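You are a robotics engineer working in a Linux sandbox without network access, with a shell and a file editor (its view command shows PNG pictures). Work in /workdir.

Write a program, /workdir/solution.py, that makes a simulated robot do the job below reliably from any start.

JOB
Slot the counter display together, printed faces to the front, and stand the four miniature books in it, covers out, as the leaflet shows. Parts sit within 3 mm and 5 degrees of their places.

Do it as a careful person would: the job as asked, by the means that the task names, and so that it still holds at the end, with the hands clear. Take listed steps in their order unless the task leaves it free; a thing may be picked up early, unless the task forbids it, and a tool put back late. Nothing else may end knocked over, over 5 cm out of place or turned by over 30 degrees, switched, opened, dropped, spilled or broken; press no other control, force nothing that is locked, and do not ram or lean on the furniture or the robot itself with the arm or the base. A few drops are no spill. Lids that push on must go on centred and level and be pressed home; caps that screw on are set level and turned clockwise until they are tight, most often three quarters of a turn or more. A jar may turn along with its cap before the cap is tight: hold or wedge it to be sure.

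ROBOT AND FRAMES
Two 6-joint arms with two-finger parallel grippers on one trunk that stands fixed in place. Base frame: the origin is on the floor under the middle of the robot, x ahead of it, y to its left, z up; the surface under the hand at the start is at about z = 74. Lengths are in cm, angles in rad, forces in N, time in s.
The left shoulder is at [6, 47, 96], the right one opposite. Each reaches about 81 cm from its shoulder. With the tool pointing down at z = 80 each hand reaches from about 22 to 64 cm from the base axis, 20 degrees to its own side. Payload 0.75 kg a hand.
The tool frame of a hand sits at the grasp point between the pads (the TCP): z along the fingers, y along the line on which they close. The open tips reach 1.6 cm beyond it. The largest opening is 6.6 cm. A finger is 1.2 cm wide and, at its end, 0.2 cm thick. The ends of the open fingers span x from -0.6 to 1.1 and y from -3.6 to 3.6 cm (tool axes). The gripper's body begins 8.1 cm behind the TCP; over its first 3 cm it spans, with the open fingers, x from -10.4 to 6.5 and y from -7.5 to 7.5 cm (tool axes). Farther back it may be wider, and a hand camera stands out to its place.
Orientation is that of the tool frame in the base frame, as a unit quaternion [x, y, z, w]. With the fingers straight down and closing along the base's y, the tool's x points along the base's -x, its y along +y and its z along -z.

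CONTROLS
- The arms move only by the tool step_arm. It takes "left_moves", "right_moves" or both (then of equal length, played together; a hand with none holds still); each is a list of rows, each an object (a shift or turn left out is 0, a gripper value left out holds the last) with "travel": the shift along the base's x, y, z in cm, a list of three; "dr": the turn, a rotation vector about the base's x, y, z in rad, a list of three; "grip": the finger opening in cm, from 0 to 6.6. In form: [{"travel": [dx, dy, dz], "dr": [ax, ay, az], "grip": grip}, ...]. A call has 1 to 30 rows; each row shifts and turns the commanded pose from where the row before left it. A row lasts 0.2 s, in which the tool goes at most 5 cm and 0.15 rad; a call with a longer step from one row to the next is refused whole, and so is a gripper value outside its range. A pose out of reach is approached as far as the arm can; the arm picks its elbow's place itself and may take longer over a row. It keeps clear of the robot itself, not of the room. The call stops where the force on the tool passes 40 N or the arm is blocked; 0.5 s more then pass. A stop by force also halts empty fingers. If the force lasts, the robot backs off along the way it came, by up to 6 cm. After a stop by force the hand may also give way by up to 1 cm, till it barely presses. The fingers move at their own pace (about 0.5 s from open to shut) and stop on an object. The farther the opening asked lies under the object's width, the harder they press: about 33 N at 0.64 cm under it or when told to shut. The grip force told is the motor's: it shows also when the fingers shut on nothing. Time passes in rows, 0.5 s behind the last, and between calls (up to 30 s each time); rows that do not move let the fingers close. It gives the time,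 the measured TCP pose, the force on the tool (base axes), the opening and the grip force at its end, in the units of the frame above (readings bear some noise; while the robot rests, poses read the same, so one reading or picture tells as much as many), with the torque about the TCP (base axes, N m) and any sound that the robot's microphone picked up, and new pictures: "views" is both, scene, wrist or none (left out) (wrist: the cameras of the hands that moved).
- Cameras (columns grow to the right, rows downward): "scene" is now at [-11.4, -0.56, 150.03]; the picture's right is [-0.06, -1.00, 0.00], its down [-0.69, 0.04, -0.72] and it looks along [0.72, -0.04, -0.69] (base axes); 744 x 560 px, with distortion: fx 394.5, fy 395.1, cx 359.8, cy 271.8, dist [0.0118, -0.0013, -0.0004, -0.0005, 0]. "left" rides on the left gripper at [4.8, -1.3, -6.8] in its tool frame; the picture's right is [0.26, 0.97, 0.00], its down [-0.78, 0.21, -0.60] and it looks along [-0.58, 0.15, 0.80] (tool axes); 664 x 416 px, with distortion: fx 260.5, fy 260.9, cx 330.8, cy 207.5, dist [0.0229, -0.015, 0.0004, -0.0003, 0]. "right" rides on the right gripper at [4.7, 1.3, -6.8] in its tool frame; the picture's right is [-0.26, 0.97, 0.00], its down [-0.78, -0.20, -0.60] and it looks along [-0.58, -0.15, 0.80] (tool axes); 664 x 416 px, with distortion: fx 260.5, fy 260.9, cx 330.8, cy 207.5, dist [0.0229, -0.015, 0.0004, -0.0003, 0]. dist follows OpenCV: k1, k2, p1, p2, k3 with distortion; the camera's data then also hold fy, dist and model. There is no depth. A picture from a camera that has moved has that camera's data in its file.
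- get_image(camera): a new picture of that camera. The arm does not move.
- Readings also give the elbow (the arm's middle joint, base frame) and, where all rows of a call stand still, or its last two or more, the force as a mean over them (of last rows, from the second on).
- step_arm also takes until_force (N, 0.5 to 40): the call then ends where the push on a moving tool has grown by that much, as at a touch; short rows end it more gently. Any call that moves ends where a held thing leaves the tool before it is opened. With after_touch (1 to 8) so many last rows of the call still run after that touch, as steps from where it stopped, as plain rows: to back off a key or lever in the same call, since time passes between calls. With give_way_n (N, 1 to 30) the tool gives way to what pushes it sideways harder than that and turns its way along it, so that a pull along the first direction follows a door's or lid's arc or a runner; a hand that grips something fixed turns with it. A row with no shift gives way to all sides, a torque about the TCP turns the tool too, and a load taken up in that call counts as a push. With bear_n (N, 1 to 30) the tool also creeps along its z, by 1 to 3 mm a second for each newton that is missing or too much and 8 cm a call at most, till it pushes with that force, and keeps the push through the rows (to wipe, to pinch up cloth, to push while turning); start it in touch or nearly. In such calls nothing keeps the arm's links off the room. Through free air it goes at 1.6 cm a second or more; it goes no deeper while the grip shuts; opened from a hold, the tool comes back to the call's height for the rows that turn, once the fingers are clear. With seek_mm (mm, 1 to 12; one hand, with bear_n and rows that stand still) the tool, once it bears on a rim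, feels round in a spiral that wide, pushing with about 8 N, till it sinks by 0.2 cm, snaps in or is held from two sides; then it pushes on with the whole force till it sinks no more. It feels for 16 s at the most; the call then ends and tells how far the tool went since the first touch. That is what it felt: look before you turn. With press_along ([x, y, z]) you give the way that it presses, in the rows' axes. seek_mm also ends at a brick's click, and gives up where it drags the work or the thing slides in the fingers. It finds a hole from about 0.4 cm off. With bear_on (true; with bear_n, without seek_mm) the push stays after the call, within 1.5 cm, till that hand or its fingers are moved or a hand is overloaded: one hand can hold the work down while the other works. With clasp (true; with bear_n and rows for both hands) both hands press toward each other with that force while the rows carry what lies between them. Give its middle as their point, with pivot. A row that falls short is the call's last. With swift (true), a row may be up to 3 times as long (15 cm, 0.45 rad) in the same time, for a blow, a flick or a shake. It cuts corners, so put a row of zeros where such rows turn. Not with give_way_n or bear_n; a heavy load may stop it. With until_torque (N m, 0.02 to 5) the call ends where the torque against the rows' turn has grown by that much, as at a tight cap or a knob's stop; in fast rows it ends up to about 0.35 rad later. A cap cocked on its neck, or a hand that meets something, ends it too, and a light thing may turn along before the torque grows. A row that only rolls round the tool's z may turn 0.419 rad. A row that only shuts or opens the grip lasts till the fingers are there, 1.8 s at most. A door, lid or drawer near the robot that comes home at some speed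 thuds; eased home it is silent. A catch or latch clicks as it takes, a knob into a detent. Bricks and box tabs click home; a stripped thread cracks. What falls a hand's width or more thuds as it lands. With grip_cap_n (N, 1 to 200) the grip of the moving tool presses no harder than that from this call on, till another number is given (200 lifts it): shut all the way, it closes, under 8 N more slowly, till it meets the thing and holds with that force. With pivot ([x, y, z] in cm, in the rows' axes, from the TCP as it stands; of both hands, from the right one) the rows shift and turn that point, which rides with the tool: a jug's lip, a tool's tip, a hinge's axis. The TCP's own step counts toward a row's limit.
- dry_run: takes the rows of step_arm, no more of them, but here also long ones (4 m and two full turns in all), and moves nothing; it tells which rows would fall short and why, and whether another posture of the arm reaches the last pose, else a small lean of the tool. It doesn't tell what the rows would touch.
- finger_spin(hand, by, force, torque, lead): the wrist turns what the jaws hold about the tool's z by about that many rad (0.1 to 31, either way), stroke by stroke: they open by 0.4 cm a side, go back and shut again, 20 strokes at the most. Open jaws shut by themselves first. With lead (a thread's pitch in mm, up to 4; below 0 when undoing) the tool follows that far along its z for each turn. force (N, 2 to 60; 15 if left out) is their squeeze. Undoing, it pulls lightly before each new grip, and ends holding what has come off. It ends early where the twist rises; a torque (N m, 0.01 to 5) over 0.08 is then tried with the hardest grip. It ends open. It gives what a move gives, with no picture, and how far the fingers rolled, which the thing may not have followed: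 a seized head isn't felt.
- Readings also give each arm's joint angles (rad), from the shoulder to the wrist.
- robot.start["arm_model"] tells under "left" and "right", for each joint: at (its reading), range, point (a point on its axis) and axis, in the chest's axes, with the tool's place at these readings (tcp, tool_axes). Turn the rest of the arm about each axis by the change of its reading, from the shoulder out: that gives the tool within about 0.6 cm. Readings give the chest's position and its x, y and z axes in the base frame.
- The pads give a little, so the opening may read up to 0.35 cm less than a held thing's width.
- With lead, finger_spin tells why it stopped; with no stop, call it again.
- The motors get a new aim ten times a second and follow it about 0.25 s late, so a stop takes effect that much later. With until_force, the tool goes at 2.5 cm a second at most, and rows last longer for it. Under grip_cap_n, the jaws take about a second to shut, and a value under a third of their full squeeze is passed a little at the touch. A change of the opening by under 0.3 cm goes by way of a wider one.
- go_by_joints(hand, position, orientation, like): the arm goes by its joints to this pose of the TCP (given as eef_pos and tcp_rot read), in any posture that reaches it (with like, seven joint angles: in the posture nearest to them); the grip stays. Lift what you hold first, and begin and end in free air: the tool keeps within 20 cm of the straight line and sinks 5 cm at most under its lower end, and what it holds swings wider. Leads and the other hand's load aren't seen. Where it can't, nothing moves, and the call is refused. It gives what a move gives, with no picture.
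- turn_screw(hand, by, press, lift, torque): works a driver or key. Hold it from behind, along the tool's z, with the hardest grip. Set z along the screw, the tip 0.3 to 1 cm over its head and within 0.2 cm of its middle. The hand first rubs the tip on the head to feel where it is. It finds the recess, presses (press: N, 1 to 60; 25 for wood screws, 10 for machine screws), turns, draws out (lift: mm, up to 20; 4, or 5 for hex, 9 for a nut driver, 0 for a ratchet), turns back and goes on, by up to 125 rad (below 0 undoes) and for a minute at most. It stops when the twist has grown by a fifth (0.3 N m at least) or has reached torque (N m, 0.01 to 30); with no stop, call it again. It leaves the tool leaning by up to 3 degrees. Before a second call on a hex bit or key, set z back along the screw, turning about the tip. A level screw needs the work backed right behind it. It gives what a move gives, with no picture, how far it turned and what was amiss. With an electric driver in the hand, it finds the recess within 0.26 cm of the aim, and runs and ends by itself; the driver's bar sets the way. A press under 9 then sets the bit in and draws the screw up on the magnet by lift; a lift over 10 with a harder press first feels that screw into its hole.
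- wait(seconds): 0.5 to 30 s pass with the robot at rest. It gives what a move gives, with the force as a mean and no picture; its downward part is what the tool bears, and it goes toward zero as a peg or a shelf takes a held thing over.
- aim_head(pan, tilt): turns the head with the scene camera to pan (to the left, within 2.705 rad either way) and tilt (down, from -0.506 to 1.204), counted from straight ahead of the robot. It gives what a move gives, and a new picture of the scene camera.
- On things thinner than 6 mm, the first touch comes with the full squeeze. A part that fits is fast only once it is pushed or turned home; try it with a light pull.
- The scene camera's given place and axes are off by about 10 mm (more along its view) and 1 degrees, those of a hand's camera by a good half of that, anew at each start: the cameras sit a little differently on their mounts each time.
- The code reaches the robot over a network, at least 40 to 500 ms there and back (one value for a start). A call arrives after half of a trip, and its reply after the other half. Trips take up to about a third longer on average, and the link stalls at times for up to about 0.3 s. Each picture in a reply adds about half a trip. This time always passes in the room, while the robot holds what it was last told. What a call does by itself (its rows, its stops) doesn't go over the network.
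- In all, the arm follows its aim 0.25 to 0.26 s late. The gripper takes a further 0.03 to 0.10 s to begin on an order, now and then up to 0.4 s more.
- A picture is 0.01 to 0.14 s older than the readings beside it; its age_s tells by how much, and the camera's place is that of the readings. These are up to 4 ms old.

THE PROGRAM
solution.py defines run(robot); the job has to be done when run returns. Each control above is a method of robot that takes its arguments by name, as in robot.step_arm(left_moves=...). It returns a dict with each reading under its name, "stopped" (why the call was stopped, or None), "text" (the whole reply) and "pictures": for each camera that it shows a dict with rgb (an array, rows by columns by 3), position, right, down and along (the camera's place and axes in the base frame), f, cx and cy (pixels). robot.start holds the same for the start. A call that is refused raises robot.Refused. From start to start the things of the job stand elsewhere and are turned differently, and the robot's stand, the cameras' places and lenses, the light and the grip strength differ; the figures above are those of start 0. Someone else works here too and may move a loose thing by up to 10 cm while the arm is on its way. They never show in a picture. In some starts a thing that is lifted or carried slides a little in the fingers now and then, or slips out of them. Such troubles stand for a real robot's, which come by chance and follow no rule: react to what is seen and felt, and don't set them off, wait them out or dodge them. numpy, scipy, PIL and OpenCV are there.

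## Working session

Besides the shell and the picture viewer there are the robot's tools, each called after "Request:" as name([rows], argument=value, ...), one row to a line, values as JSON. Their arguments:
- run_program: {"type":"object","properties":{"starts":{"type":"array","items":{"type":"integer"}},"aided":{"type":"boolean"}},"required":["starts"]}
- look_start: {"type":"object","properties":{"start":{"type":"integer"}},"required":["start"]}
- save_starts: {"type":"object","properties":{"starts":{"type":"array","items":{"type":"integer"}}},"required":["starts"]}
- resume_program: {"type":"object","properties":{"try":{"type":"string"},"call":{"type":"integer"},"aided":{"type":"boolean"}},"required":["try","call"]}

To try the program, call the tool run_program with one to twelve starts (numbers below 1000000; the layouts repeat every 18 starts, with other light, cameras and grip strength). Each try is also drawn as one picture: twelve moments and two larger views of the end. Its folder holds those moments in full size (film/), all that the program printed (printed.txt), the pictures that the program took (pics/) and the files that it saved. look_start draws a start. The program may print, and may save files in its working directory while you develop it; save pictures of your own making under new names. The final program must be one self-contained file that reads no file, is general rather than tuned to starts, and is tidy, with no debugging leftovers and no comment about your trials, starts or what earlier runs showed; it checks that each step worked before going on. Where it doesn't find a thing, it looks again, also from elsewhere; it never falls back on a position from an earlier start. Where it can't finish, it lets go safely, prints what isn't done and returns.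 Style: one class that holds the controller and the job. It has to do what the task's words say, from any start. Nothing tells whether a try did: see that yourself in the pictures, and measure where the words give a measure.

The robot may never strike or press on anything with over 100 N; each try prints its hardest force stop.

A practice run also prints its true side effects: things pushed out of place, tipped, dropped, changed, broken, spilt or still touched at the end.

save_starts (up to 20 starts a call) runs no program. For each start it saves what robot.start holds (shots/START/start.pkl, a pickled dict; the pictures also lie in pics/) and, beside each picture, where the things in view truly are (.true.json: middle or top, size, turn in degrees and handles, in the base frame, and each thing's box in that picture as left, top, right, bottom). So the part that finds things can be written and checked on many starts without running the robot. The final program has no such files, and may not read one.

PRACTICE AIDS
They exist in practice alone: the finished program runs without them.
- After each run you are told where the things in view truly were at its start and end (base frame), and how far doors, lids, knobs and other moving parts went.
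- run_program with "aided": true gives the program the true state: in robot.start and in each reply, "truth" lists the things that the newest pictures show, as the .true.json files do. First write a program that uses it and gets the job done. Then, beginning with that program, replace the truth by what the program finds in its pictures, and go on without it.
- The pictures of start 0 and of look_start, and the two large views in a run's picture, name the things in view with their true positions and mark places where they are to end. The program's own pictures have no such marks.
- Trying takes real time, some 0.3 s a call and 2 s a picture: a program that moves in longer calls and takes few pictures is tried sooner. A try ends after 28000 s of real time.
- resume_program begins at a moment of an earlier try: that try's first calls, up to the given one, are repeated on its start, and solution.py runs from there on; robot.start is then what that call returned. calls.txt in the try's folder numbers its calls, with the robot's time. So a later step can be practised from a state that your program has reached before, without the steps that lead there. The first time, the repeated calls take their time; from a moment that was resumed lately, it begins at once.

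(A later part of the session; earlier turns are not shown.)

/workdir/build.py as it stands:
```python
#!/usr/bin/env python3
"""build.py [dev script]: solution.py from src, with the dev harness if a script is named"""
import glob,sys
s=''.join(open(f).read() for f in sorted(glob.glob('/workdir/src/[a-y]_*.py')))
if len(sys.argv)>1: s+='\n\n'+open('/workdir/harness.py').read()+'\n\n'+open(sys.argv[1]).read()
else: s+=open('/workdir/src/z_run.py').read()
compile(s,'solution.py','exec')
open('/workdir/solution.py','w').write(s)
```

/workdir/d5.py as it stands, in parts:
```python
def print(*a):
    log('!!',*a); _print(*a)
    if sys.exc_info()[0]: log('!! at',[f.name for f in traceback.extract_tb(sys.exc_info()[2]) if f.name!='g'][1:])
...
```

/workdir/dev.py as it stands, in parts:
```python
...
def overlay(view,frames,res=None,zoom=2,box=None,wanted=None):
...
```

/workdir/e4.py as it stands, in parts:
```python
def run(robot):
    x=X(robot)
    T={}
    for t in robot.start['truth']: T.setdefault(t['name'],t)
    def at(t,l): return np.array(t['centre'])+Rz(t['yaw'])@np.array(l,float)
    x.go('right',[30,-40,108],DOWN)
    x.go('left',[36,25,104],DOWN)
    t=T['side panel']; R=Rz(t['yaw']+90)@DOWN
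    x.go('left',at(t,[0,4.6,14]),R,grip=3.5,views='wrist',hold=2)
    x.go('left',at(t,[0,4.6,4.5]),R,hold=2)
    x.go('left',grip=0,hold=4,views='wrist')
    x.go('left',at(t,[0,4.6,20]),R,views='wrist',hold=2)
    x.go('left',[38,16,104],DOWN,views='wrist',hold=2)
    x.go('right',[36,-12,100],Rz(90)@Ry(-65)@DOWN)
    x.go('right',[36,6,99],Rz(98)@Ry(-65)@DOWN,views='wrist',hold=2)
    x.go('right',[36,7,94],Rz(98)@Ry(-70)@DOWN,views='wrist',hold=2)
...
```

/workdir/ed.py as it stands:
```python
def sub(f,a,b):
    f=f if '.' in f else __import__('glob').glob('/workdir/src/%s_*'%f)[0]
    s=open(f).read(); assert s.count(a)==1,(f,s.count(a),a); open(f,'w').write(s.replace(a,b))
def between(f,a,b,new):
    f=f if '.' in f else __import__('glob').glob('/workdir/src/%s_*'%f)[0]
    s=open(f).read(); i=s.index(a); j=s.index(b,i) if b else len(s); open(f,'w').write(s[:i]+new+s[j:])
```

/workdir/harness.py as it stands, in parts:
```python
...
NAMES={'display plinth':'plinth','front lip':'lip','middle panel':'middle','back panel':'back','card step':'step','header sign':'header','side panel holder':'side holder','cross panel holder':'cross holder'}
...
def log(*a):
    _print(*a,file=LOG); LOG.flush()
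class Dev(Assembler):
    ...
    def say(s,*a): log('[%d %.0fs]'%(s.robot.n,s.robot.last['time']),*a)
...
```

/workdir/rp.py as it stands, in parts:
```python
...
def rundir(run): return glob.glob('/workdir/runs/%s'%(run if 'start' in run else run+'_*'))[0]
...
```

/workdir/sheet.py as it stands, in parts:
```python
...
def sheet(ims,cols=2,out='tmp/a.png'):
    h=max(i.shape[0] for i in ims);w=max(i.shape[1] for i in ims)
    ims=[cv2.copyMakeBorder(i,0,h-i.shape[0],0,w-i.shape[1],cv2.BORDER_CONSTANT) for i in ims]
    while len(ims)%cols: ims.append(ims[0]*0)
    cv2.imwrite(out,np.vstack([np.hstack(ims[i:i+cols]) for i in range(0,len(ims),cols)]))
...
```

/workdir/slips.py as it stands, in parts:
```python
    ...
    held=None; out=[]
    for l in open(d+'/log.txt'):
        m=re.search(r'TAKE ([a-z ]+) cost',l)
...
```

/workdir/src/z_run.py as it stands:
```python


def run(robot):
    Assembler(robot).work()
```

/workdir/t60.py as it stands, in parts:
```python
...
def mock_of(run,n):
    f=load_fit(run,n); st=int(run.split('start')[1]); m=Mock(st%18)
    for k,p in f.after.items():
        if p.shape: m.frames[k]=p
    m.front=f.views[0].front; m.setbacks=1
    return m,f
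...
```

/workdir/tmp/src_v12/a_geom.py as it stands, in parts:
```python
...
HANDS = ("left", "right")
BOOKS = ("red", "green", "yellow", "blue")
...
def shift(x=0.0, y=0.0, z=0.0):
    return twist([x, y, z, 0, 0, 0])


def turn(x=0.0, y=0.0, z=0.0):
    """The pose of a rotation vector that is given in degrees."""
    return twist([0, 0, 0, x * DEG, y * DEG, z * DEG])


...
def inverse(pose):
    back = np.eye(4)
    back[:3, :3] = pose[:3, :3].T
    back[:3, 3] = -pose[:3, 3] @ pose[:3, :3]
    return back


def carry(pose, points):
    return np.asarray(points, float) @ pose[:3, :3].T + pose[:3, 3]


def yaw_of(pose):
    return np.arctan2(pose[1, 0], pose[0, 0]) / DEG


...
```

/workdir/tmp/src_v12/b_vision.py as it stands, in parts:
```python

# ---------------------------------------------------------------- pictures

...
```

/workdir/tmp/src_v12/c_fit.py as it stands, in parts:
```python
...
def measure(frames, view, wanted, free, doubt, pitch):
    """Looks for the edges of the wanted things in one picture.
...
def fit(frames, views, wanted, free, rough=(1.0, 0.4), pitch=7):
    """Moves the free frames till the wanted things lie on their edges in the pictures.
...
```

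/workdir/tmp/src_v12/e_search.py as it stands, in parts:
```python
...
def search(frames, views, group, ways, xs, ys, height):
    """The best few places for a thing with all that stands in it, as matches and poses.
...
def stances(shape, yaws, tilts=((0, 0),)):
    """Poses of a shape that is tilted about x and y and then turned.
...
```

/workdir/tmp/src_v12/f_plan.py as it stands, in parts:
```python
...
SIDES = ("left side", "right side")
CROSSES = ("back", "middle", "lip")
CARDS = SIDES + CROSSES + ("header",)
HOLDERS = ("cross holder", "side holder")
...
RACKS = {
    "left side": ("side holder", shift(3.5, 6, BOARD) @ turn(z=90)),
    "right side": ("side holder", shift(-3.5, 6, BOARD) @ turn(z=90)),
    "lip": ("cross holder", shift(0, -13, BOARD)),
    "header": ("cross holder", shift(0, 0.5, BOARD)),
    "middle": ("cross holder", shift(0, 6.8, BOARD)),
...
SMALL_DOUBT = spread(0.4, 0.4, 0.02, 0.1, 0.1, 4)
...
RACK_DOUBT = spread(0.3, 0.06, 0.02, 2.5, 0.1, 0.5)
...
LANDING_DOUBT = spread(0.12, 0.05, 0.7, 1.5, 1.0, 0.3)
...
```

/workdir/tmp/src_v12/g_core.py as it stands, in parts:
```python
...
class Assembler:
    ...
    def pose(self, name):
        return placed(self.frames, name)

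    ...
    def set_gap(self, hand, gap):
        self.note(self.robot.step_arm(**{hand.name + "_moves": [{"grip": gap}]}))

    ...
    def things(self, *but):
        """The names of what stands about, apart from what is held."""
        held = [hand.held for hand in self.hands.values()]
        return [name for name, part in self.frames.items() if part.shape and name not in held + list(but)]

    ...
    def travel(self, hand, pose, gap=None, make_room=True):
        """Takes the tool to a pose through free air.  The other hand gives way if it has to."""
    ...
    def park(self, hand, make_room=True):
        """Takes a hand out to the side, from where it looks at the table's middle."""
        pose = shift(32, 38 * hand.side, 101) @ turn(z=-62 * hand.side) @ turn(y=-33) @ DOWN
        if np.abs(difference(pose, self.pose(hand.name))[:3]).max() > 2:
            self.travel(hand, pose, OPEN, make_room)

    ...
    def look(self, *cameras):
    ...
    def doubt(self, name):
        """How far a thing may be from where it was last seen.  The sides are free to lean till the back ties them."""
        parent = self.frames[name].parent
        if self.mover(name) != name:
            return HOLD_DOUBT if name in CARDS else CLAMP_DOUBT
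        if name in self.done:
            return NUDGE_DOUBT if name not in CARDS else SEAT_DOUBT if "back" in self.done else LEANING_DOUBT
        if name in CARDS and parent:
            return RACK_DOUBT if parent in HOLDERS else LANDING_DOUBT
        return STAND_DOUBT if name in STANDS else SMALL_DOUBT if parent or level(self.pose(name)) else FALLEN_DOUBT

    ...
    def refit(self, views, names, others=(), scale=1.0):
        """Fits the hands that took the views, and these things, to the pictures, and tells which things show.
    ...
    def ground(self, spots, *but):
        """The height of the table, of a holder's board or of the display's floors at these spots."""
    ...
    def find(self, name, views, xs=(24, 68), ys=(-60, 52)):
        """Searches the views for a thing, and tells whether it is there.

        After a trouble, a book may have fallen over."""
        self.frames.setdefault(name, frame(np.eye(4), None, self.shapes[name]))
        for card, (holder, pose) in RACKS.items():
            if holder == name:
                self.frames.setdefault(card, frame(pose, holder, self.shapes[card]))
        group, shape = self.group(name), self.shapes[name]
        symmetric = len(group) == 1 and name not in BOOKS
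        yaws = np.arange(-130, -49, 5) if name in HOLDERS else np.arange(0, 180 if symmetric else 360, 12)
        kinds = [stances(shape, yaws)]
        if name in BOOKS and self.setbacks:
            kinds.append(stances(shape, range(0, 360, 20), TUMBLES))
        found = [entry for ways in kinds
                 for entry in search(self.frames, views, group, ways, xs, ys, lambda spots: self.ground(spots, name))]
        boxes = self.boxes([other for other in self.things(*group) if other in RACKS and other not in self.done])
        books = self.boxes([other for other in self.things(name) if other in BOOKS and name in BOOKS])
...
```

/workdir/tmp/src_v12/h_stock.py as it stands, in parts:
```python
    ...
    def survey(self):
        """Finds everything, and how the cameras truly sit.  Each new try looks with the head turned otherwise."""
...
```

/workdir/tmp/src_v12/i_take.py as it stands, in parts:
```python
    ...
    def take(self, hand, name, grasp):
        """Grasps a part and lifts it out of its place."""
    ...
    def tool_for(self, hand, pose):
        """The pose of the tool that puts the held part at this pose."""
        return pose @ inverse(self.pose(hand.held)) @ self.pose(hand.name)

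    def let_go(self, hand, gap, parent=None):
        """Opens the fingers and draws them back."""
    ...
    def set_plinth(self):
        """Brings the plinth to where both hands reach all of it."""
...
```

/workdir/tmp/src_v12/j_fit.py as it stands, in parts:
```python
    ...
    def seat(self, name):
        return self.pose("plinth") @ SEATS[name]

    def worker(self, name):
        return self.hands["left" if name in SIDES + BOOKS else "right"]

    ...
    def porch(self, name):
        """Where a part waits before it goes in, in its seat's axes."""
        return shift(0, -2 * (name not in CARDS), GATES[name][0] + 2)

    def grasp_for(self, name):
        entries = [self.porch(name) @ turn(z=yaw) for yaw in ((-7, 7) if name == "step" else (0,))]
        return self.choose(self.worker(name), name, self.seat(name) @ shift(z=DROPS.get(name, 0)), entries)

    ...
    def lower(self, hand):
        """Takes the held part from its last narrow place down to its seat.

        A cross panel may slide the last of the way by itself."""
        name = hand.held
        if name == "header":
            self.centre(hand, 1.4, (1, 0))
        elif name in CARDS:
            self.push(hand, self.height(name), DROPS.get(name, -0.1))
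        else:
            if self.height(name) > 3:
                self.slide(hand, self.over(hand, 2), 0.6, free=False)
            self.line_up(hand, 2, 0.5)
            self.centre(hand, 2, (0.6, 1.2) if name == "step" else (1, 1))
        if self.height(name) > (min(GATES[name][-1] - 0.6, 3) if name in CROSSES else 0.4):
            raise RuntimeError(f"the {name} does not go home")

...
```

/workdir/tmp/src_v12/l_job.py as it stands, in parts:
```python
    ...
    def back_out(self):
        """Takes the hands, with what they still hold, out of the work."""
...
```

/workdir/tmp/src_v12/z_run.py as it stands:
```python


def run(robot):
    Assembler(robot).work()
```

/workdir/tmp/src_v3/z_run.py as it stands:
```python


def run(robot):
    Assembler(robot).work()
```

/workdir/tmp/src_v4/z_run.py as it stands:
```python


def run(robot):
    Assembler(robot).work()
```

```bash
cd /workdir; cat > d7.py <<'E'
class Drop(Dev):
    cut=None
    def play(s,hand,path,gap=None,free=True):
        if s.cut is not None and hand.held:
            cut=min(s.cut,len(path)-3); s.cut=None
            super().play(hand,path[:cut+1]); n=hand.held; s.say('DROP',n,cut,len(path),(inverse(s.pose(RACKS[n][0])@RACKS[n][1])@s.pose(n))[:3,3])
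            super().play(hand,path[cut+1:cut+3],1.5); s.set_gap(hand,0.0)
            raise EOFError
        super().play(hand,path,gap,free)
    def work(s):
        s.survey(); s.set_plinth(); rng=np.random.default_rng(int(s.robot.start['pictures']['scene']['rgb'].sum()))
        for names in (SIDES[:rng.integers(1,3)],(CROSSES+('header',))[:rng.integers(1,5)]):
            for n in names:
                hand=s.worker(n); s.take(hand,n,s.grasp_for(n))
                if n!=names[-1]:
                    s.travel(hand,s.tool_for(hand,shift(45,60*hand.side,75)@turn(z=yaw_of(s.pose(n))))); s.let_go(hand,2.2); s.frames[n].pose=shift(200,0,0); continue
                s.cut=int(rng.integers(4,20))
                try: s.travel(hand,s.tool_for(hand,s.seat(n)@s.porch(n)))
                except EOFError: pass
                s.back_out(); s.frames[n].pose=shift(200,0,0)
                for h in s.hands.values(): s.park(h)
                s.refit(s.look('scene',*HANDS),sorted(s.things(),key=lambda n:n not in HOLDERS))
                s.say('LANDED',n,s.shots,[(t['centre'],t['yaw'],t['tilt']) for t in s.robot.truth if NAMES.get(t['name'])==n or n in SIDES and t['name']=='side panel'])
def run(robot):
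    try: Drop(robot).work()
    except Exception as e: log(traceback.format_exc()); _print(repr(e))
E
./build.py d7.py
```

```text
(no output)
```

Request:
run_program(starts=[160,161,162,163,164,165,166,167,168,169,170,171], aided=true)

```text
start 160: the program ran to its end; ended at 250 s after 128 calls; force stops 0; side effects: none; picture: runs/034_start160/film.png
truly, at the start (base frame, cm): display plinth middle [53.8, -1.2, 75.0], turned -63.0 degrees; side panel middle [50.7, 25.9, 82.5], turned -92.0 degrees; side panel middle [50.5, 18.9, 82.5], turned -92.0 degrees; front lip middle [34.3, -27.0, 76.6], turned -87.0 degrees; middle panel middle [54.1, -26.0, 79.2], turned -87.0 degrees; back panel middle [59.9, -25.7, 83.3], turned -87.0 degrees; card step middle [34.9, 0.5, 77.0], turned 100.0 degrees; header sign middle [47.8, -26.3, 78.8], turned -87.0 degrees; red miniature book middle [40.0, 18.4, 78.9], turned 178.0 degrees; green miniature book middle [33.8, 28.0, 78.9], turned 178.0 degrees; yellow miniature book middle [39.5, 26.7, 78.9], turned -5.0 degrees; blue miniature book middle [33.5, 18.6, 78.9], turned 178.0 degrees; cross panel holder middle [47.3, -26.3, 75.0], turned -87.0 degrees; side panel holder middle [44.6, 22.9, 75.1], turned -92.0 degrees
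truly, at the end (base frame, cm): display plinth middle [36.3, -3.4, 75.0], turned -149.0 degrees; side panel middle [50.7, 23.5, 76.3], turned 150.0 degrees; side panel middle [45.4, 60.2, 81.7], turned -92.0 degrees; front lip middle [34.3, -27.0, 76.6], turned -87.0 degrees; middle panel middle [58.1, -25.0, 76.4], turned -22.0 degrees; back panel middle [35.6, -60.8, 74.1], turned -88.0 degrees; card step middle [40.9, -26.5, 77.8], turned -87.0 degrees; header sign middle [47.5, -26.3, 78.8], turned -87.0 degrees; red miniature book middle [40.0, 18.4, 78.9], turned 178.0 degrees; green miniature book middle [33.8, 28.0, 78.9], turned 178.0 degrees; yellow miniature book middle [39.5, 26.7, 78.9], turned -5.0 degrees; blue miniature book middle [33.5, 18.6, 78.9], turned 178.0 degrees; cross panel holder middle [47.3, -26.3, 75.0], turned -87.0 degrees; side panel holder middle [44.6, 22.9, 75.1], turned -92.0 degrees

start 161: the program ran to its end; ended at 163 s after 95 calls; force stops 0; side effects: none; picture: runs/034_start161/film.png
truly, at the start (base frame, cm): display plinth middle [52.5, -5.0, 75.0], turned -62.0 degrees; side panel middle [52.5, 27.9, 82.5], turned -84.0 degrees; side panel middle [53.2, 20.9, 82.5], turned -84.0 degrees; front lip middle [35.1, -32.8, 76.6], turned -85.0 degrees; middle panel middle [54.8, -31.2, 79.2], turned -85.0 degrees; back panel middle [60.5, -30.7, 83.3], turned -85.0 degrees; card step middle [29.3, -29.7, 77.0], turned 87.0 degrees; header sign middle [48.5, -31.7, 78.8], turned -85.0 degrees; red miniature book middle [42.9, 19.0, 78.9], turned -174.0 degrees; green miniature book middle [33.8, 28.8, 78.9], turned -114.0 degrees; yellow miniature book middle [41.9, 28.4, 78.9], turned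 -174.0 degrees; blue miniature book middle [36.4, 18.4, 78.9], turned -174.0 degrees; cross panel holder middle [48.0, -31.7, 75.0], turned -85.0 degrees; side panel holder middle [46.9, 24.2, 75.1], turned -84.0 degrees; counter display leaflet middle [77.6, 1.0, 87.3], turned -93.0 degrees
truly, at the end (base frame, cm): display plinth middle [35.9, -5.4, 75.0], turned -148.0 degrees; side panel middle [52.5, 27.9, 82.5], turned -84.0 degrees; side panel middle [55.3, 9.7, 74.1], turned 15.0 degrees; front lip middle [35.4, -23.3, 75.6], turned -46.0 degrees; middle panel middle [44.3, -60.2, 78.4], turned -85.0 degrees; back panel middle [34.9, -61.4, 74.1], turned -86.0 degrees; card step middle [29.2, -29.7, 77.0], turned 88.0 degrees; header sign middle [48.6, -31.7, 78.8], turned -85.0 degrees; red miniature book middle [42.9, 19.0, 78.9], turned -174.0 degrees; green miniature book middle [33.8, 28.8, 78.9], turned -114.0 degrees; yellow miniature book middle [41.9, 28.4, 78.9], turned -174.0 degrees; blue miniature book middle [36.4, 18.4, 78.9], turned -174.0 degrees; cross panel holder middle [48.1, -31.7, 75.0], turned -85.0 degrees; side panel holder middle [46.9, 24.2, 75.1], turned -84.0 degrees

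start 162: the program ran to its end; ended at 273 s after 141 calls; force stops 0; side effects: display side on the floor; picture: runs/034_start162/film.png
truly, at the start (base frame, cm): display plinth middle [55.6, 0.5, 75.0], turned 172.0 degrees; side panel middle [54.1, 24.7, 82.5], turned -95.0 degrees; side panel middle [53.4, 17.7, 82.5], turned -95.0 degrees; front lip middle [35.5, -30.0, 76.6], turned -87.0 degrees; middle panel middle [55.3, -28.8, 79.2], turned -87.0 degrees; back panel middle [61.0, -28.5, 83.3], turned -87.0 degrees; card step middle [35.7, -1.2, 77.0], turned -29.0 degrees; header sign middle [49.0, -29.2, 78.8], turned -87.0 degrees; red miniature book middle [42.9, 17.9, 78.9], turned 175.0 degrees; green miniature book middle [38.9, 27.4, 78.9], turned -19.0 degrees; yellow miniature book middle [43.8, 27.2, 78.9], turned 175.0 degrees; blue miniature book middle [36.4, 18.5, 78.9], turned 175.0 degrees; side panel holder middle [47.8, 22.1, 75.1], turned -95.0 degrees; cross panel holder middle [48.5, -29.2, 75.0], turned -87.0 degrees
truly, at the end (base frame, cm): display plinth middle [36.7, -5.7, 75.0], turned -148.0 degrees; side panel middle [70.3, 22.5, 74.1], turned -91.0 degrees; front lip middle [44.3, -59.8, 75.8], turned -88.0 degrees; middle panel middle [49.1, -59.9, 74.1], turned -87.0 degrees; back panel middle [34.9, -61.0, 74.1], turned -88.0 degrees; card step middle [42.0, -29.4, 77.8], turned 93.0 degrees; header sign middle [44.3, -16.3, 78.0], turned -145.0 degrees; red miniature book middle [42.9, 17.9, 78.9], turned 175.0 degrees; green miniature book middle [38.9, 27.4, 78.9], turned -19.0 degrees; yellow miniature book middle [43.8, 27.2, 78.9], turned 175.0 degrees; blue miniature book middle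 [36.4, 18.5, 78.9], turned 175.0 degrees; cross panel holder middle [48.5, -29.2, 75.0], turned -87.0 degrees; side panel holder middle [47.8, 22.1, 75.1], turned -95.0 degrees

start 163: the program ran to its end; ended at 245 s after 113 calls; force stops 0; side effects: none; picture: runs/034_start163/film.png
truly, at the start (base frame, cm): display plinth middle [56.9, 3.0, 75.0], turned 85.0 degrees; side panel middle [57.2, 30.4, 82.5], turned -96.0 degrees; side panel middle [56.5, 23.4, 82.5], turned -96.0 degrees; front lip middle [39.5, -21.4, 76.6], turned -90.0 degrees; middle panel middle [59.3, -21.3, 79.2], turned -90.0 degrees; back panel middle [65.1, -21.2, 83.3], turned -90.0 degrees; card step middle [46.0, -21.4, 77.8], turned -90.0 degrees; header sign middle [53.0, -21.3, 78.8], turned -90.0 degrees; red miniature book middle [46.0, 23.7, 78.9], turned 174.0 degrees; green miniature book middle [40.5, 33.7, 78.9], turned 174.0 degrees; yellow miniature book middle [46.9, 33.0, 78.9], turned 174.0 degrees; blue miniature book middle [39.5, 24.4, 78.9], turned 174.0 degrees; cross panel holder middle [52.5, -21.3, 75.0], turned -90.0 degrees; side panel holder middle [50.9, 27.9, 75.1], turned -96.0 degrees
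truly, at the end (base frame, cm): display plinth middle [39.5, 1.4, 75.0], turned -149.0 degrees; side panel middle [66.1, 31.9, 75.6], turned 4.0 degrees; side panel middle [45.1, 59.9, 81.7], turned -96.0 degrees; front lip middle [39.6, -21.4, 76.6], turned -90.0 degrees; middle panel middle [60.2, -6.3, 74.7], turned -44.0 degrees; back panel middle [54.2, -60.0, 74.1], turned -89.0 degrees; card step middle [46.1, -21.3, 77.8], turned -90.0 degrees; header sign middle [53.1, -21.3, 78.8], turned -90.0 degrees; red miniature book middle [46.0, 23.7, 78.9], turned 174.0 degrees; green miniature book middle [40.5, 33.7, 78.9], turned 174.0 degrees; yellow miniature book middle [46.9, 33.0, 78.9], turned 174.0 degrees; blue miniature book middle [39.5, 24.4, 78.9], turned 174.0 degrees; side panel holder middle [50.9, 27.9, 75.1], turned -96.0 degrees; cross panel holder middle [52.6, -21.3, 75.0], turned -90.0 degrees

start 164: the program ran to its end; ended at 25 s after 13 calls; force stops 0; side effects: none; picture: runs/034_start164/film.png
truly, at the start (base frame, cm): display plinth middle [55.7, 5.1, 75.0], turned 103.0 degrees; side panel middle [53.8, 32.5, 82.5], turned -91.0 degrees; side panel middle [53.8, 25.5, 82.5], turned -91.0 degrees; front lip middle [35.4, -25.9, 76.6], turned -95.0 degrees; middle panel middle [55.1, -27.7, 79.2], turned -95.0 degrees; back panel middle [60.9, -28.3, 83.3], turned -95.0 degrees; card step middle [38.1, -4.2, 77.0], turned 102.0 degrees; header sign middle [48.9, -27.2, 78.8], turned -95.0 degrees; red miniature book middle [42.1, 23.6, 78.9], turned -112.0 degrees; green miniature book middle [34.9, 33.3, 78.9], turned -111.0 degrees; yellow miniature book middle [42.5, 33.2, 78.9], turned -139.0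 degrees; blue miniature book middle [36.7, 24.9, 78.9], turned 179.0 degrees; side panel holder middle [47.8, 29.4, 75.1], turned -91.0 degrees; cross panel holder middle [48.4, -27.1, 75.0], turned -95.0 degrees
truly, at the end (base frame, cm): display plinth middle [55.7, 5.1, 75.0], turned 103.0 degrees; side panel middle [53.8, 32.5, 82.5], turned -91.0 degrees; side panel middle [53.8, 25.5, 82.5], turned -91.0 degrees; front lip middle [35.4, -25.9, 76.6], turned -95.0 degrees; middle panel middle [55.1, -27.7, 79.2], turned -95.0 degrees; back panel middle [60.9, -28.3, 83.3], turned -95.0 degrees; card step middle [43.1, 3.3, 77.0], turned 102.0 degrees; header sign middle [48.9, -27.2, 78.8], turned -95.0 degrees; red miniature book middle [42.1, 23.6, 78.9], turned -112.0 degrees; green miniature book middle [34.9, 33.3, 78.9], turned -111.0 degrees; yellow miniature book middle [42.5, 33.2, 78.9], turned -139.0 degrees; blue miniature book middle [36.7, 24.9, 78.9], turned 179.0 degrees; cross panel holder middle [48.4, -27.1, 75.0], turned -95.0 degrees; side panel holder middle [47.8, 29.4, 75.1], turned -91.0 degrees; counter display leaflet middle [77.5, 2.0, 87.3], turned -90.0 degrees
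RuntimeError('the step is not where it was')

start 165: the program ran to its end; ended at 207 s after 112 calls; force stops 0; side effects: display side on the floor; picture: runs/034_start165/film.png
truly, at the start (base frame, cm): display plinth middle [48.7, -12.1, 75.0], turned -24.0 degrees; side panel middle [53.4, 17.2, 82.5], turned -93.0 degrees; side panel middle [53.0, 10.2, 82.5], turned -93.0 degrees; front lip middle [33.6, -45.3, 76.6], turned -77.0 degrees; middle panel middle [52.9, -41.0, 79.2], turned -77.0 degrees; back panel middle [58.5, -39.7, 83.3], turned -77.0 degrees; card step middle [31.8, -16.6, 77.0], turned -86.0 degrees; header sign middle [46.8, -42.4, 78.8], turned -77.0 degrees; red miniature book middle [43.7, 10.8, 78.9], turned -19.0 degrees; green miniature book middle [36.6, 19.8, 78.9], turned 177.0 degrees; yellow miniature book middle [43.1, 19.4, 78.9], turned 177.0 degrees; blue miniature book middle [36.0, 10.4, 78.9], turned 177.0 degrees; cross panel holder middle [46.3, -42.5, 75.0], turned -77.0 degrees; side panel holder middle [47.3, 14.5, 75.1], turned -93.0 degrees; counter display leaflet middle [77.2, -18.7, 87.3], turned -89.0 degrees
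truly, at the end (base frame, cm): display plinth middle [35.5, -9.7, 75.0], turned -146.0 degrees; side panel middle [49.4, 5.4, 75.4], turned -110.0 degrees; front lip middle [33.6, -45.3, 76.6], turned -77.0 degrees; middle panel middle [50.1, -25.5, 74.1], turned 7.0 degrees; back panel middle [45.1, -61.0, 82.9], turned -78.0 degrees; card step middle [40.1, -43.9, 77.8], turned 102.0 degrees; header sign middle [46.8, -42.4, 78.8], turned -77.0 degrees; red miniature book middle [43.7, 10.8, 78.9], turned -19.0 degrees; green miniature book middle [36.6, 19.8, 78.9], turned 177.0 degrees; yellow miniature book middle [43.1, 19.4, 78.9], turned 177.0 degrees; blue miniature book middle [36.0, 10.4, 78.9], turned 177.0 degrees; cross panel holder middle [46.3, -42.5, 75.0], turned -77.0 degrees; side panel holder middle [47.3, 14.5, 75.1], turned -93.0 degrees

start 166: the program ran to its end; ended at 171 s after 87 calls; force stops 0; side effects: none; picture: runs/034_start166/film.png
truly, at the start (base frame, cm): display plinth middle [46.2, -12.7, 75.0], turned 173.0 degrees; side panel middle [59.8, 14.6, 82.5], turned -100.0 degrees; side panel middle [58.6, 7.7, 82.5], turned -100.0 degrees; front lip middle [41.2, -39.8, 76.6], turned -77.0 degrees; middle panel middle [60.5, -35.4, 79.2], turned -77.0 degrees; back panel middle [66.1, -34.2, 83.3], turned -77.0 degrees; card step middle [43.9, -31.2, 77.8], turned 99.0 degrees; header sign middle [54.3, -36.8, 78.8], turned -77.0 degrees; red miniature book middle [48.1, 8.6, 78.9], turned 170.0 degrees; green miniature book middle [43.3, 18.9, 78.9], turned 170.0 degrees; yellow miniature book middle [49.7, 17.9, 78.9], turned 170.0 degrees; blue miniature book middle [41.2, 7.1, 78.9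], turned 158.0 degrees; cross panel holder middle [53.8, -36.9, 75.0], turned -77.0 degrees; side panel holder middle [53.4, 12.5, 75.1], turned -100.0 degrees
truly, at the end (base frame, cm): display plinth middle [41.9, -11.3, 75.0], turned -153.0 degrees; side panel middle [59.8, 14.6, 82.5], turned -100.0 degrees; side panel middle [57.3, -5.4, 74.5], turned 80.0 degrees; front lip middle [41.2, -39.8, 76.6], turned -77.0 degrees; middle panel middle [63.6, -30.8, 76.1], turned -4.0 degrees; back panel middle [53.8, -57.7, 74.1], turned -78.0 degrees; card step middle [43.9, -31.2, 77.8], turned 99.0 degrees; header sign middle [54.3, -36.8, 78.8], turned -77.0 degrees; red miniature book middle [48.1, 8.6, 78.9], turned 170.0 degrees; green miniature book middle [43.3, 18.9, 78.9], turned 170.0 degrees; yellow miniature book middle [49.7, 17.9, 78.9], turned 170.0 degrees; blue miniature book middle [41.2, 7.1, 78.9], turned 158.0 degrees; cross panel holder middle [53.9, -36.9, 75.0], turned -77.0 degrees; side panel holder middle [53.4, 12.5, 75.1], turned -100.0 degrees

start 167: the program ran to its end; ended at 223 s after 102 calls; force stops 0; side effects: display side on the floor; picture: runs/034_start167/film.png
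truly, at the start (base frame, cm): display plinth middle [47.7, -5.4, 75.0], turned 22.0 degrees; side panel middle [51.5, 21.5, 82.5], turned -89.0 degrees; side panel middle [51.6, 14.5, 82.5], turned -89.0 degrees; front lip middle [34.6, -36.3, 76.6], turned -83.0 degrees; middle panel middle [54.2, -33.9, 79.2], turned -83.0 degrees; back panel middle [60.0, -33.3, 83.3], turned -83.0 degrees; card step middle [41.7, -43.5, 77.8], turned -64.0 degrees; header sign middle [48.0, -34.7, 78.8], turned -83.0 degrees; red miniature book middle [41.1, 13.6, 78.9], turned -179.0 degrees; green miniature book middle [34.4, 20.8, 78.9], turned 57.0 degrees; yellow miniature book middle [41.0, 23.0, 78.9], turned -179.0 degrees; blue miniature book middle [34.6, 13.5, 78.9], turned -179.0 degrees; cross panel holder middle [47.5, -34.7, 75.0], turned -83.0 degrees; side panel holder middle [45.5, 18.3, 75.1], turned -89.0 degrees; counter display leaflet middle [77.6, -13.0, 87.3], turned -87.0 degrees
truly, at the end (base frame, cm): display plinth middle [35.6, -5.3, 75.0], turned -145.0 degrees; side panel middle [50.2, 10.0, 75.6], turned 91.0 degrees; front lip middle [34.6, -36.3, 76.6], turned -83.0 degrees; middle panel middle [53.9, -34.0, 79.2], turned -83.0 degrees; back panel middle [61.5, -33.4, 77.8], turned -83.0 degrees; card step middle [41.7, -43.5, 77.8], turned -64.0 degrees; header sign middle [48.0, -34.7, 78.8], turned -83.0 degrees; red miniature book middle [41.1, 13.6, 78.9], turned -179.0 degrees; green miniature book middle [34.4, 20.8, 78.9], turned 57.0 degrees; yellow miniature book middle [41.0, 23.0, 78.9], turned -179.0 degrees; blue miniature book middle [34.6, 13.5, 78.9], turned -179.0 degrees; cross panel holder middle [47.5, -34.7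, 75.0], turned -83.0 degrees; side panel holder middle [45.5, 18.3, 75.1], turned -89.0 degrees

start 168: the program ran to its end; ended at 163 s after 95 calls; force stops 0; side effects: none; picture: runs/034_start168/film.png
truly, at the start (base frame, cm): display plinth middle [53.1, -3.4, 75.0], turned -61.0 degrees; side panel middle [51.6, 26.9, 82.5], turned -95.0 degrees; side panel middle [50.9, 19.9, 82.5], turned -95.0 degrees; front lip middle [35.3, -32.1, 76.6], turned -89.0 degrees; middle panel middle [55.1, -31.7, 79.2], turned -89.0 degrees; back panel middle [60.9, -31.6, 83.3], turned -89.0 degrees; card step middle [30.3, -41.4, 77.0], turned 89.0 degrees; header sign middle [48.8, -31.8, 78.8], turned -89.0 degrees; red miniature book middle [40.4, 20.1, 78.9], turned 175.0 degrees; green miniature book middle [34.8, 30.1, 78.9], turned 175.0 degrees; yellow miniature book middle [41.3, 29.4, 78.9], turned 175.0 degrees; blue miniature book middle [35.1, 18.7, 78.9], turned -180.0 degrees; cross panel holder middle [48.3, -31.8, 75.0], turned -89.0 degrees; side panel holder middle [45.3, 24.3, 75.1], turned -95.0 degrees
truly, at the end (base frame, cm): display plinth middle [36.3, -5.8, 75.0], turned -147.0 degrees; side panel middle [51.6, 26.9, 82.5], turned -95.0 degrees; side panel middle [50.4, 9.5, 74.1], turned 136.0 degrees; front lip middle [32.1, -19.4, 74.6], turned -11.0 degrees; middle panel middle [40.1, -59.3, 74.4], turned -88.0 degrees; back panel middle [35.5, -59.3, 74.1], turned -89.0 degrees; card step middle [30.3, -41.4, 77.0], turned 89.0 degrees; header sign middle [48.8, -31.8, 78.8], turned -89.0 degrees; red miniature book middle [40.4, 20.1, 78.9], turned 175.0 degrees; green miniature book middle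 [34.8, 30.1, 78.9], turned 175.0 degrees; yellow miniature book middle [41.3, 29.4, 78.9], turned 175.0 degrees; blue miniature book middle [35.1, 18.7, 78.9], turned -180.0 degrees; cross panel holder middle [48.3, -31.8, 75.0], turned -89.0 degrees; side panel holder middle [45.3, 24.3, 75.1], turned -95.0 degrees

start 169: the program ran to its end; ended at 203 s after 113 calls; force stops 0; side effects: none; picture: runs/034_start169/film.png
truly, at the start (base frame, cm): display plinth middle [49.1, -9.3, 75.0], turned -114.0 degrees; side panel middle [47.6, 22.1, 82.5], turned -93.0 degrees; side panel middle [47.3, 15.1, 82.5], turned -93.0 degrees; front lip middle [29.5, -38.8, 76.6], turned -80.0 degrees; middle panel middle [49.0, -35.4, 79.2], turned -80.0 degrees; back panel middle [54.7, -34.3, 83.3], turned -80.0 degrees; card step middle [32.2, -9.2, 77.0], turned -84.0 degrees; header sign middle [42.8, -36.5, 78.8], turned -80.0 degrees; red miniature book middle [36.7, 14.9, 78.9], turned 177.0 degrees; green miniature book middle [30.7, 24.6, 78.9], turned 177.0 degrees; yellow miniature book middle [37.2, 24.2, 78.9], turned 177.0 degrees; blue miniature book middle [30.2, 15.2, 78.9], turned 177.0 degrees; side panel holder middle [41.5, 19.3, 75.1], turned -93.0 degrees; cross panel holder middle [42.3, -36.5, 75.0], turned -80.0 degrees; counter display leaflet middle [72.7, -6.3, 87.3], turned -87.0 degrees
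truly, at the end (base frame, cm): display plinth middle [36.6, -6.6, 75.0], turned -150.0 degrees; side panel middle [47.6, 22.1, 82.5], turned -93.0 degrees; side panel middle [58.8, -7.9, 74.1], turned -117.0 degrees; front lip middle [23.6, -27.7, 74.4], turned -22.0 degrees; middle panel middle [44.6, -59.9, 78.4], turned -80.0 degrees; back panel middle [35.9, -61.8, 74.1], turned -79.0 degrees; card step middle [36.2, -37.6, 77.8], turned 100.0 degrees; header sign middle [42.7, -36.5, 78.8], turned -80.0 degrees; red miniature book middle [36.7, 14.9, 78.9], turned 177.0 degrees; green miniature book middle [30.7, 24.6, 78.9], turned 177.0 degrees; yellow miniature book middle [37.2, 24.2, 78.9], turned 177.0 degrees; blue miniature book middle [30.2, 15.2, 78.9], turned 177.0 degrees; cross panel holder middle [42.2, -36.6, 75.0], turned -80.0 degrees; side panel holder middle [41.5, 19.3, 75.1], turned -93.0 degrees

start 170: the program ran to its end; ended at 242 s after 125 calls; force stops 0; side effects: display side on the floor; picture: runs/034_start170/film.png
truly, at the start (base frame, cm): display plinth middle [46.6, -2.2, 75.0], turned -87.0 degrees; side panel middle [59.5, 24.3, 82.5], turned -102.0 degrees; side panel middle [58.0, 17.4, 82.5], turned -102.0 degrees; front lip middle [39.8, -30.3, 76.6], turned -80.0 degrees; middle panel middle [59.3, -26.8, 79.2], turned -80.0 degrees; back panel middle [65.0, -25.8, 83.3], turned -80.0 degrees; card step middle [44.0, -24.8, 77.8], turned 108.0 degrees; header sign middle [53.1, -27.9, 78.8], turned -80.0 degrees; red miniature book middle [47.6, 18.8, 78.9], turned 168.0 degrees; green miniature book middle [43.2, 29.4, 78.9], turned 168.0 degrees; yellow miniature book middle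 [49.6, 28.0, 78.9], turned 168.0 degrees; blue miniature book middle [39.8, 19.2, 78.9], turned -106.0 degrees; side panel holder middle [53.0, 22.5, 75.1], turned -102.0 degrees; cross panel holder middle [52.6, -28.0, 75.0], turned -80.0 degrees
truly, at the end (base frame, cm): display plinth middle [40.5, -5.2, 75.0], turned -146.0 degrees; side panel middle [57.3, 10.1, 74.8], turned -102.0 degrees; side panel middle [49.2, 72.1, 0.1], turned -108.0 degrees; front lip middle [37.8, -30.8, 75.2], turned -80.0 degrees; middle panel middle [40.4, -59.1, 74.4], turned -84.0 degrees; back panel middle [35.9, -60.9, 74.1], turned -82.0 degrees; card step middle [46.2, -29.0, 77.8], turned -80.0 degrees; header sign middle [53.1, -27.9, 78.8], turned -80.0 degrees; red miniature book middle [47.6, 18.8, 78.9], turned 168.0 degrees; green miniature book middle [43.2, 29.4, 78.9], turned 168.0 degrees; yellow miniature book middle [49.6, 28.0, 78.9], turned 168.0 degrees; blue miniature book middle [39.8, 19.2, 78.9], turned -106.0 degrees; cross panel holder middle [52.6, -28.0, 75.0], turned -80.0 degrees; side panel holder middle [53.0, 22.5, 75.1], turned -102.0 degrees

start 171: the program ran to its end; ended at 34 s after 19 calls; force stops 0; side effects: none; picture: runs/034_start171/film.png
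truly, at the start (base frame, cm): display plinth middle [48.4, -0.6, 75.0], turned 148.0 degrees; side panel middle [47.6, 27.0, 82.5], turned -95.0 degrees; side panel middle [47.1, 20.0, 82.5], turned -95.0 degrees; front lip middle [28.3, -27.9, 76.6], turned -85.0 degrees; middle panel middle [48.1, -26.2, 79.2], turned -85.0 degrees; back panel middle [53.8, -25.7, 83.3], turned -85.0 degrees; card step middle [34.8, -27.3, 77.8], turned -85.0 degrees; header sign middle [41.8, -26.7, 78.8], turned -85.0 degrees; red miniature book middle [36.5, 20.0, 78.9], turned 175.0 degrees; green miniature book middle [30.8, 29.9, 78.9], turned 175.0 degrees; yellow miniature book middle [37.3, 29.4, 78.9], turned 175.0 degrees; blue miniature book middle [30.1, 20.6, 78.9], turned 175.0 degrees; cross panel holder middle [41.3, -26.8, 75.0], turned -85.0 degrees; side panel holder middle [41.4, 24.4, 75.1], turned -95.0 degrees
truly, at the end (base frame, cm): display plinth middle [48.4, -0.5, 75.0], turned 148.0 degrees; side panel middle [47.6, 27.0, 82.5], turned -95.0 degrees; side panel middle [47.1, 20.0, 82.5], turned -95.0 degrees; front lip middle [28.3, -27.9, 76.6], turned -85.0 degrees; middle panel middle [48.1, -26.2, 79.2], turned -85.0 degrees; back panel middle [53.8, -25.7, 83.3], turned -85.0 degrees; card step middle [34.8, -27.3, 77.8], turned -85.0 degrees; header sign middle [41.8, -26.7, 78.8], turned -85.0 degrees; red miniature book middle [36.5, 20.0, 78.9], turned 175.0 degrees; green miniature book middle [30.8, 29.9, 78.9], turned 175.0 degrees; yellow miniature book middle [37.3, 29.4, 78.9], turned 175.0 degrees; blue miniature book middle [30.1, 20.6, 78.9], turned 175.0 degrees; side panel holder middle [41.4, 24.4, 75.1], turned -95.0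 degrees; cross panel holder middle [41.3, -26.8, 75.0], turned -85.0 degrees; counter display leaflet middle [72.4, -3.5, 87.3], turned -91.0 degrees
RuntimeError('the left arm was stopped: stopped in row 4 (left hand): the held thing left the tool; the commanded pose is now the measured one')
```

```bash
cd /workdir; python3 - <<'E'
from ed import *
sub('g','symmetric = len(group) == 1 and name not in BOOKS','symmetric = group in (["plinth"], ["step"])')
sub('g','''        if name in CARDS and parent:
            return RACK_DOUBT if parent in HOLDERS else LANDING_DOUBT
''','''        if name in CARDS:
            return RACK_DOUBT if parent in HOLDERS else LANDING_DOUBT if parent else np.maximum(RACK_DOUBT, SMALL_DOUBT)
''')
E
./build.py; cat > t67.py <<'E'
"""search for the dropped cards of run 034"""
from t60 import *
import re
ims=[]
for d in sorted(glob.glob('/workdir/runs/034_*')):
    for l in open(d+'/log.txt'):
        q=re.search(r'LANDED ([a-z ]+) (\d+) (.*)',l)
        if not q: continue
        run=os.path.basename(d); m,f=mock_of(run,int(q[2])); n=q[1]; t=time.time()
        for k in list(m.frames):
            if k not in HANDS and k in f.after: m.frames[k]=f.after[k]
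        m.frames.update({k:f.after[k] for k in('scene',)+HANDS}); m.learn_offsets=lambda *a:None
        ok=m.find(n,f.views,(24,68),(-50,50)); r=m.refit(f.views,[n],m.things(n)) if ok else None
        print(run[-3:],n,ok,r and (n in r.shown,r.count[n],round(r.share[n],2),carry(m.pose(n),[0,0,SH[n].high[2]/2]).round(1),round(yaw_of(m.pose(n)))),q[3][:90],'%.0fs'%(time.time()-t),flush=True)
E
python3 t67.py
```

```text
160 right side False None [([50.7, 23.5, 76.3], 150.0, 90), ([45.4, 60.2, 81.7], -92.0, 0)] 0s
160 middle True (False, np.int64(137), np.float64(0.21), array([66.1, -1.6, 78.4]), 92) [([58.1, -25.0, 76.4], -22.0, 90)] 1s
161 left side True (True, np.int64(13), np.float64(0.85), array([ 63.9, -33.1,  81.7]), -93) [([52.5, 27.9, 82.5], -84.0, 3), ([55.3, 9.7, 74.1], 15.0, 90)] 1s
161 lip True (True, np.int64(125), np.float64(0.37), array([68.8,  6.4, 75.8]), 87) [([35.4, -23.3, 75.6], -46.0, 69)] 2s
162 right side False None [([70.3, 22.5, 74.1], -91.0, 90)] 0s
162 header False None [([44.3, -16.3, 78.0], -145.0, 0)] 1s
163 right side True (True, np.int64(22), np.float64(0.84), array([ 67. , -19.5,  82.5]), 94) [([66.1, 31.9, 75.6], 4.0, 101), ([45.1, 59.9, 81.7], -96.0, 0)] 1s
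163 middle False None [([60.2, -6.3, 74.7], -44.0, 92)] 1s
165 right side False None [([49.4, 5.4, 75.4], -110.0, 81)] 1s
165 middle True (False, np.int64(140), np.float64(0.2), array([67.8, -5. , 78.4]), 89) [([50.1, -25.5, 74.1], 7.0, 90)] 1s
166 left side False None [([59.8, 14.6, 82.5], -100.0, 3), ([57.3, -5.4, 74.5], 80.0, 93)] 0s
166 middle False None [([63.6, -30.8, 76.1], -4.0, 90)] 1s
167 right side True (False, np.int64(4), np.float64(0.93), array([ 63.1, -33.9,  81.7]), -77) [([50.2, 10.0, 75.6], 91.0, 101)] 1s
167 back True (False, np.int64(163), np.float64(0.26), array([ 68.7, -14.1,  82.5]), 92) [([61.5, -33.4, 77.8], -83.0, 64)] 1s
168 left side False None [([51.6, 26.9, 82.5], -95.0, 3), ([50.4, 9.5, 74.1], 136.0, 90)] 0s
168 lip True (False, np.int64(116), np.float64(0.21), array([67.2,  7.9, 75.8]), 88) [([32.1, -19.4, 74.6], -11.0, 98)] 2s
169 left side False None [([47.6, 22.1, 82.5], -93.0, 3), ([58.8, -7.9, 74.1], -117.0, 90)] 0s
169 lip True (False, np.int64(117), np.float64(0.32), array([63.2, -3.5, 75.8]), 93) [([23.6, -27.7, 74.4], -22.0, 85)] 2s
170 right side False None [([57.3, 10.1, 74.8], -102.0, 85), ([49.2, 72.1, 0.1], -108.0, 90)] 0s
170 lip False None [([37.8, -30.8, 75.2], -80.0, 128)] 1s
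```

```bash
cd /workdir; grep -E "DROP|LANDED" runs/034_start162/log.txt | cut -c1-150; cat > t68.py <<'E'
from t60 import *
run='034_start162'; import re
k=int(re.search(r'LANDED header (\d+)',open(rundir(run)+'/log.txt').read())[1]); m,f=mock_of(run,k); n='header'
m.frames.update(f.after); m.learn_offsets=lambda *a:None
for match,p in search(m.frames,f.views,[n],stances(SH[n],np.arange(0,360,12)),(32,56),(-30,-4),lambda s:m.ground(s,n)):
    m.frames[n].pose=p; r=fit(m.frames,f.views,[n],{n:SMALL_DOUBT*2.5}); print(round(match,2),p[:3,3],round(yaw_of(p)),r.count[n],r.share[n],m.pose(n)[:3,3],yaw_of(m.pose(n)))
m.frames[n].pose=shift(44.3,-16.3,74)@turn(z=-145); r=m.refit(f.views,[n],m.things(n)); print(r.count[n],r.share[n],m.pose(n)[:3,3])
sheet([overlay(v,m.frames,600,'auto',[n]) for v in f.views if measure(m.frames,v,[n],{},np.zeros((0,0)),5)],3)
E
python3 t68.py
```

```text
[70 143s] DROP right side 7 32 [ 4.64 -5.97 11.95]
[81 161s] LANDED right side 12 [([70.3, 22.5, 74.1], -91.0, 90)]
[131 261s] DROP header 7 15 [-12.68  -2.5   11.57]
[141 272s] LANDED header 21 [([44.3, -16.3, 78.0], -145.0, 0)]
0.43 [ 45. -16.  74.] -144 120 0.7317662556966146 [ 44.89 -16.16  74.01] -144.60630540018735
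0.41 [ 44. -16.  74.] -156 120 0.7333295186360677 [ 44.89 -16.16  74.02] -144.62449217702058
0.37 [ 42. -18.  74.] -156 123 0.4315656336342416 [ 42.53 -17.5   74.05] -148.67461914852387
0.35 [ 43. -17.  74.] -144 120 0.7339216868082682 [ 44.88 -16.16  74.01] -144.60797165969885
120 0.73170591990153 [ 44.85 -16.18  74.01]
```

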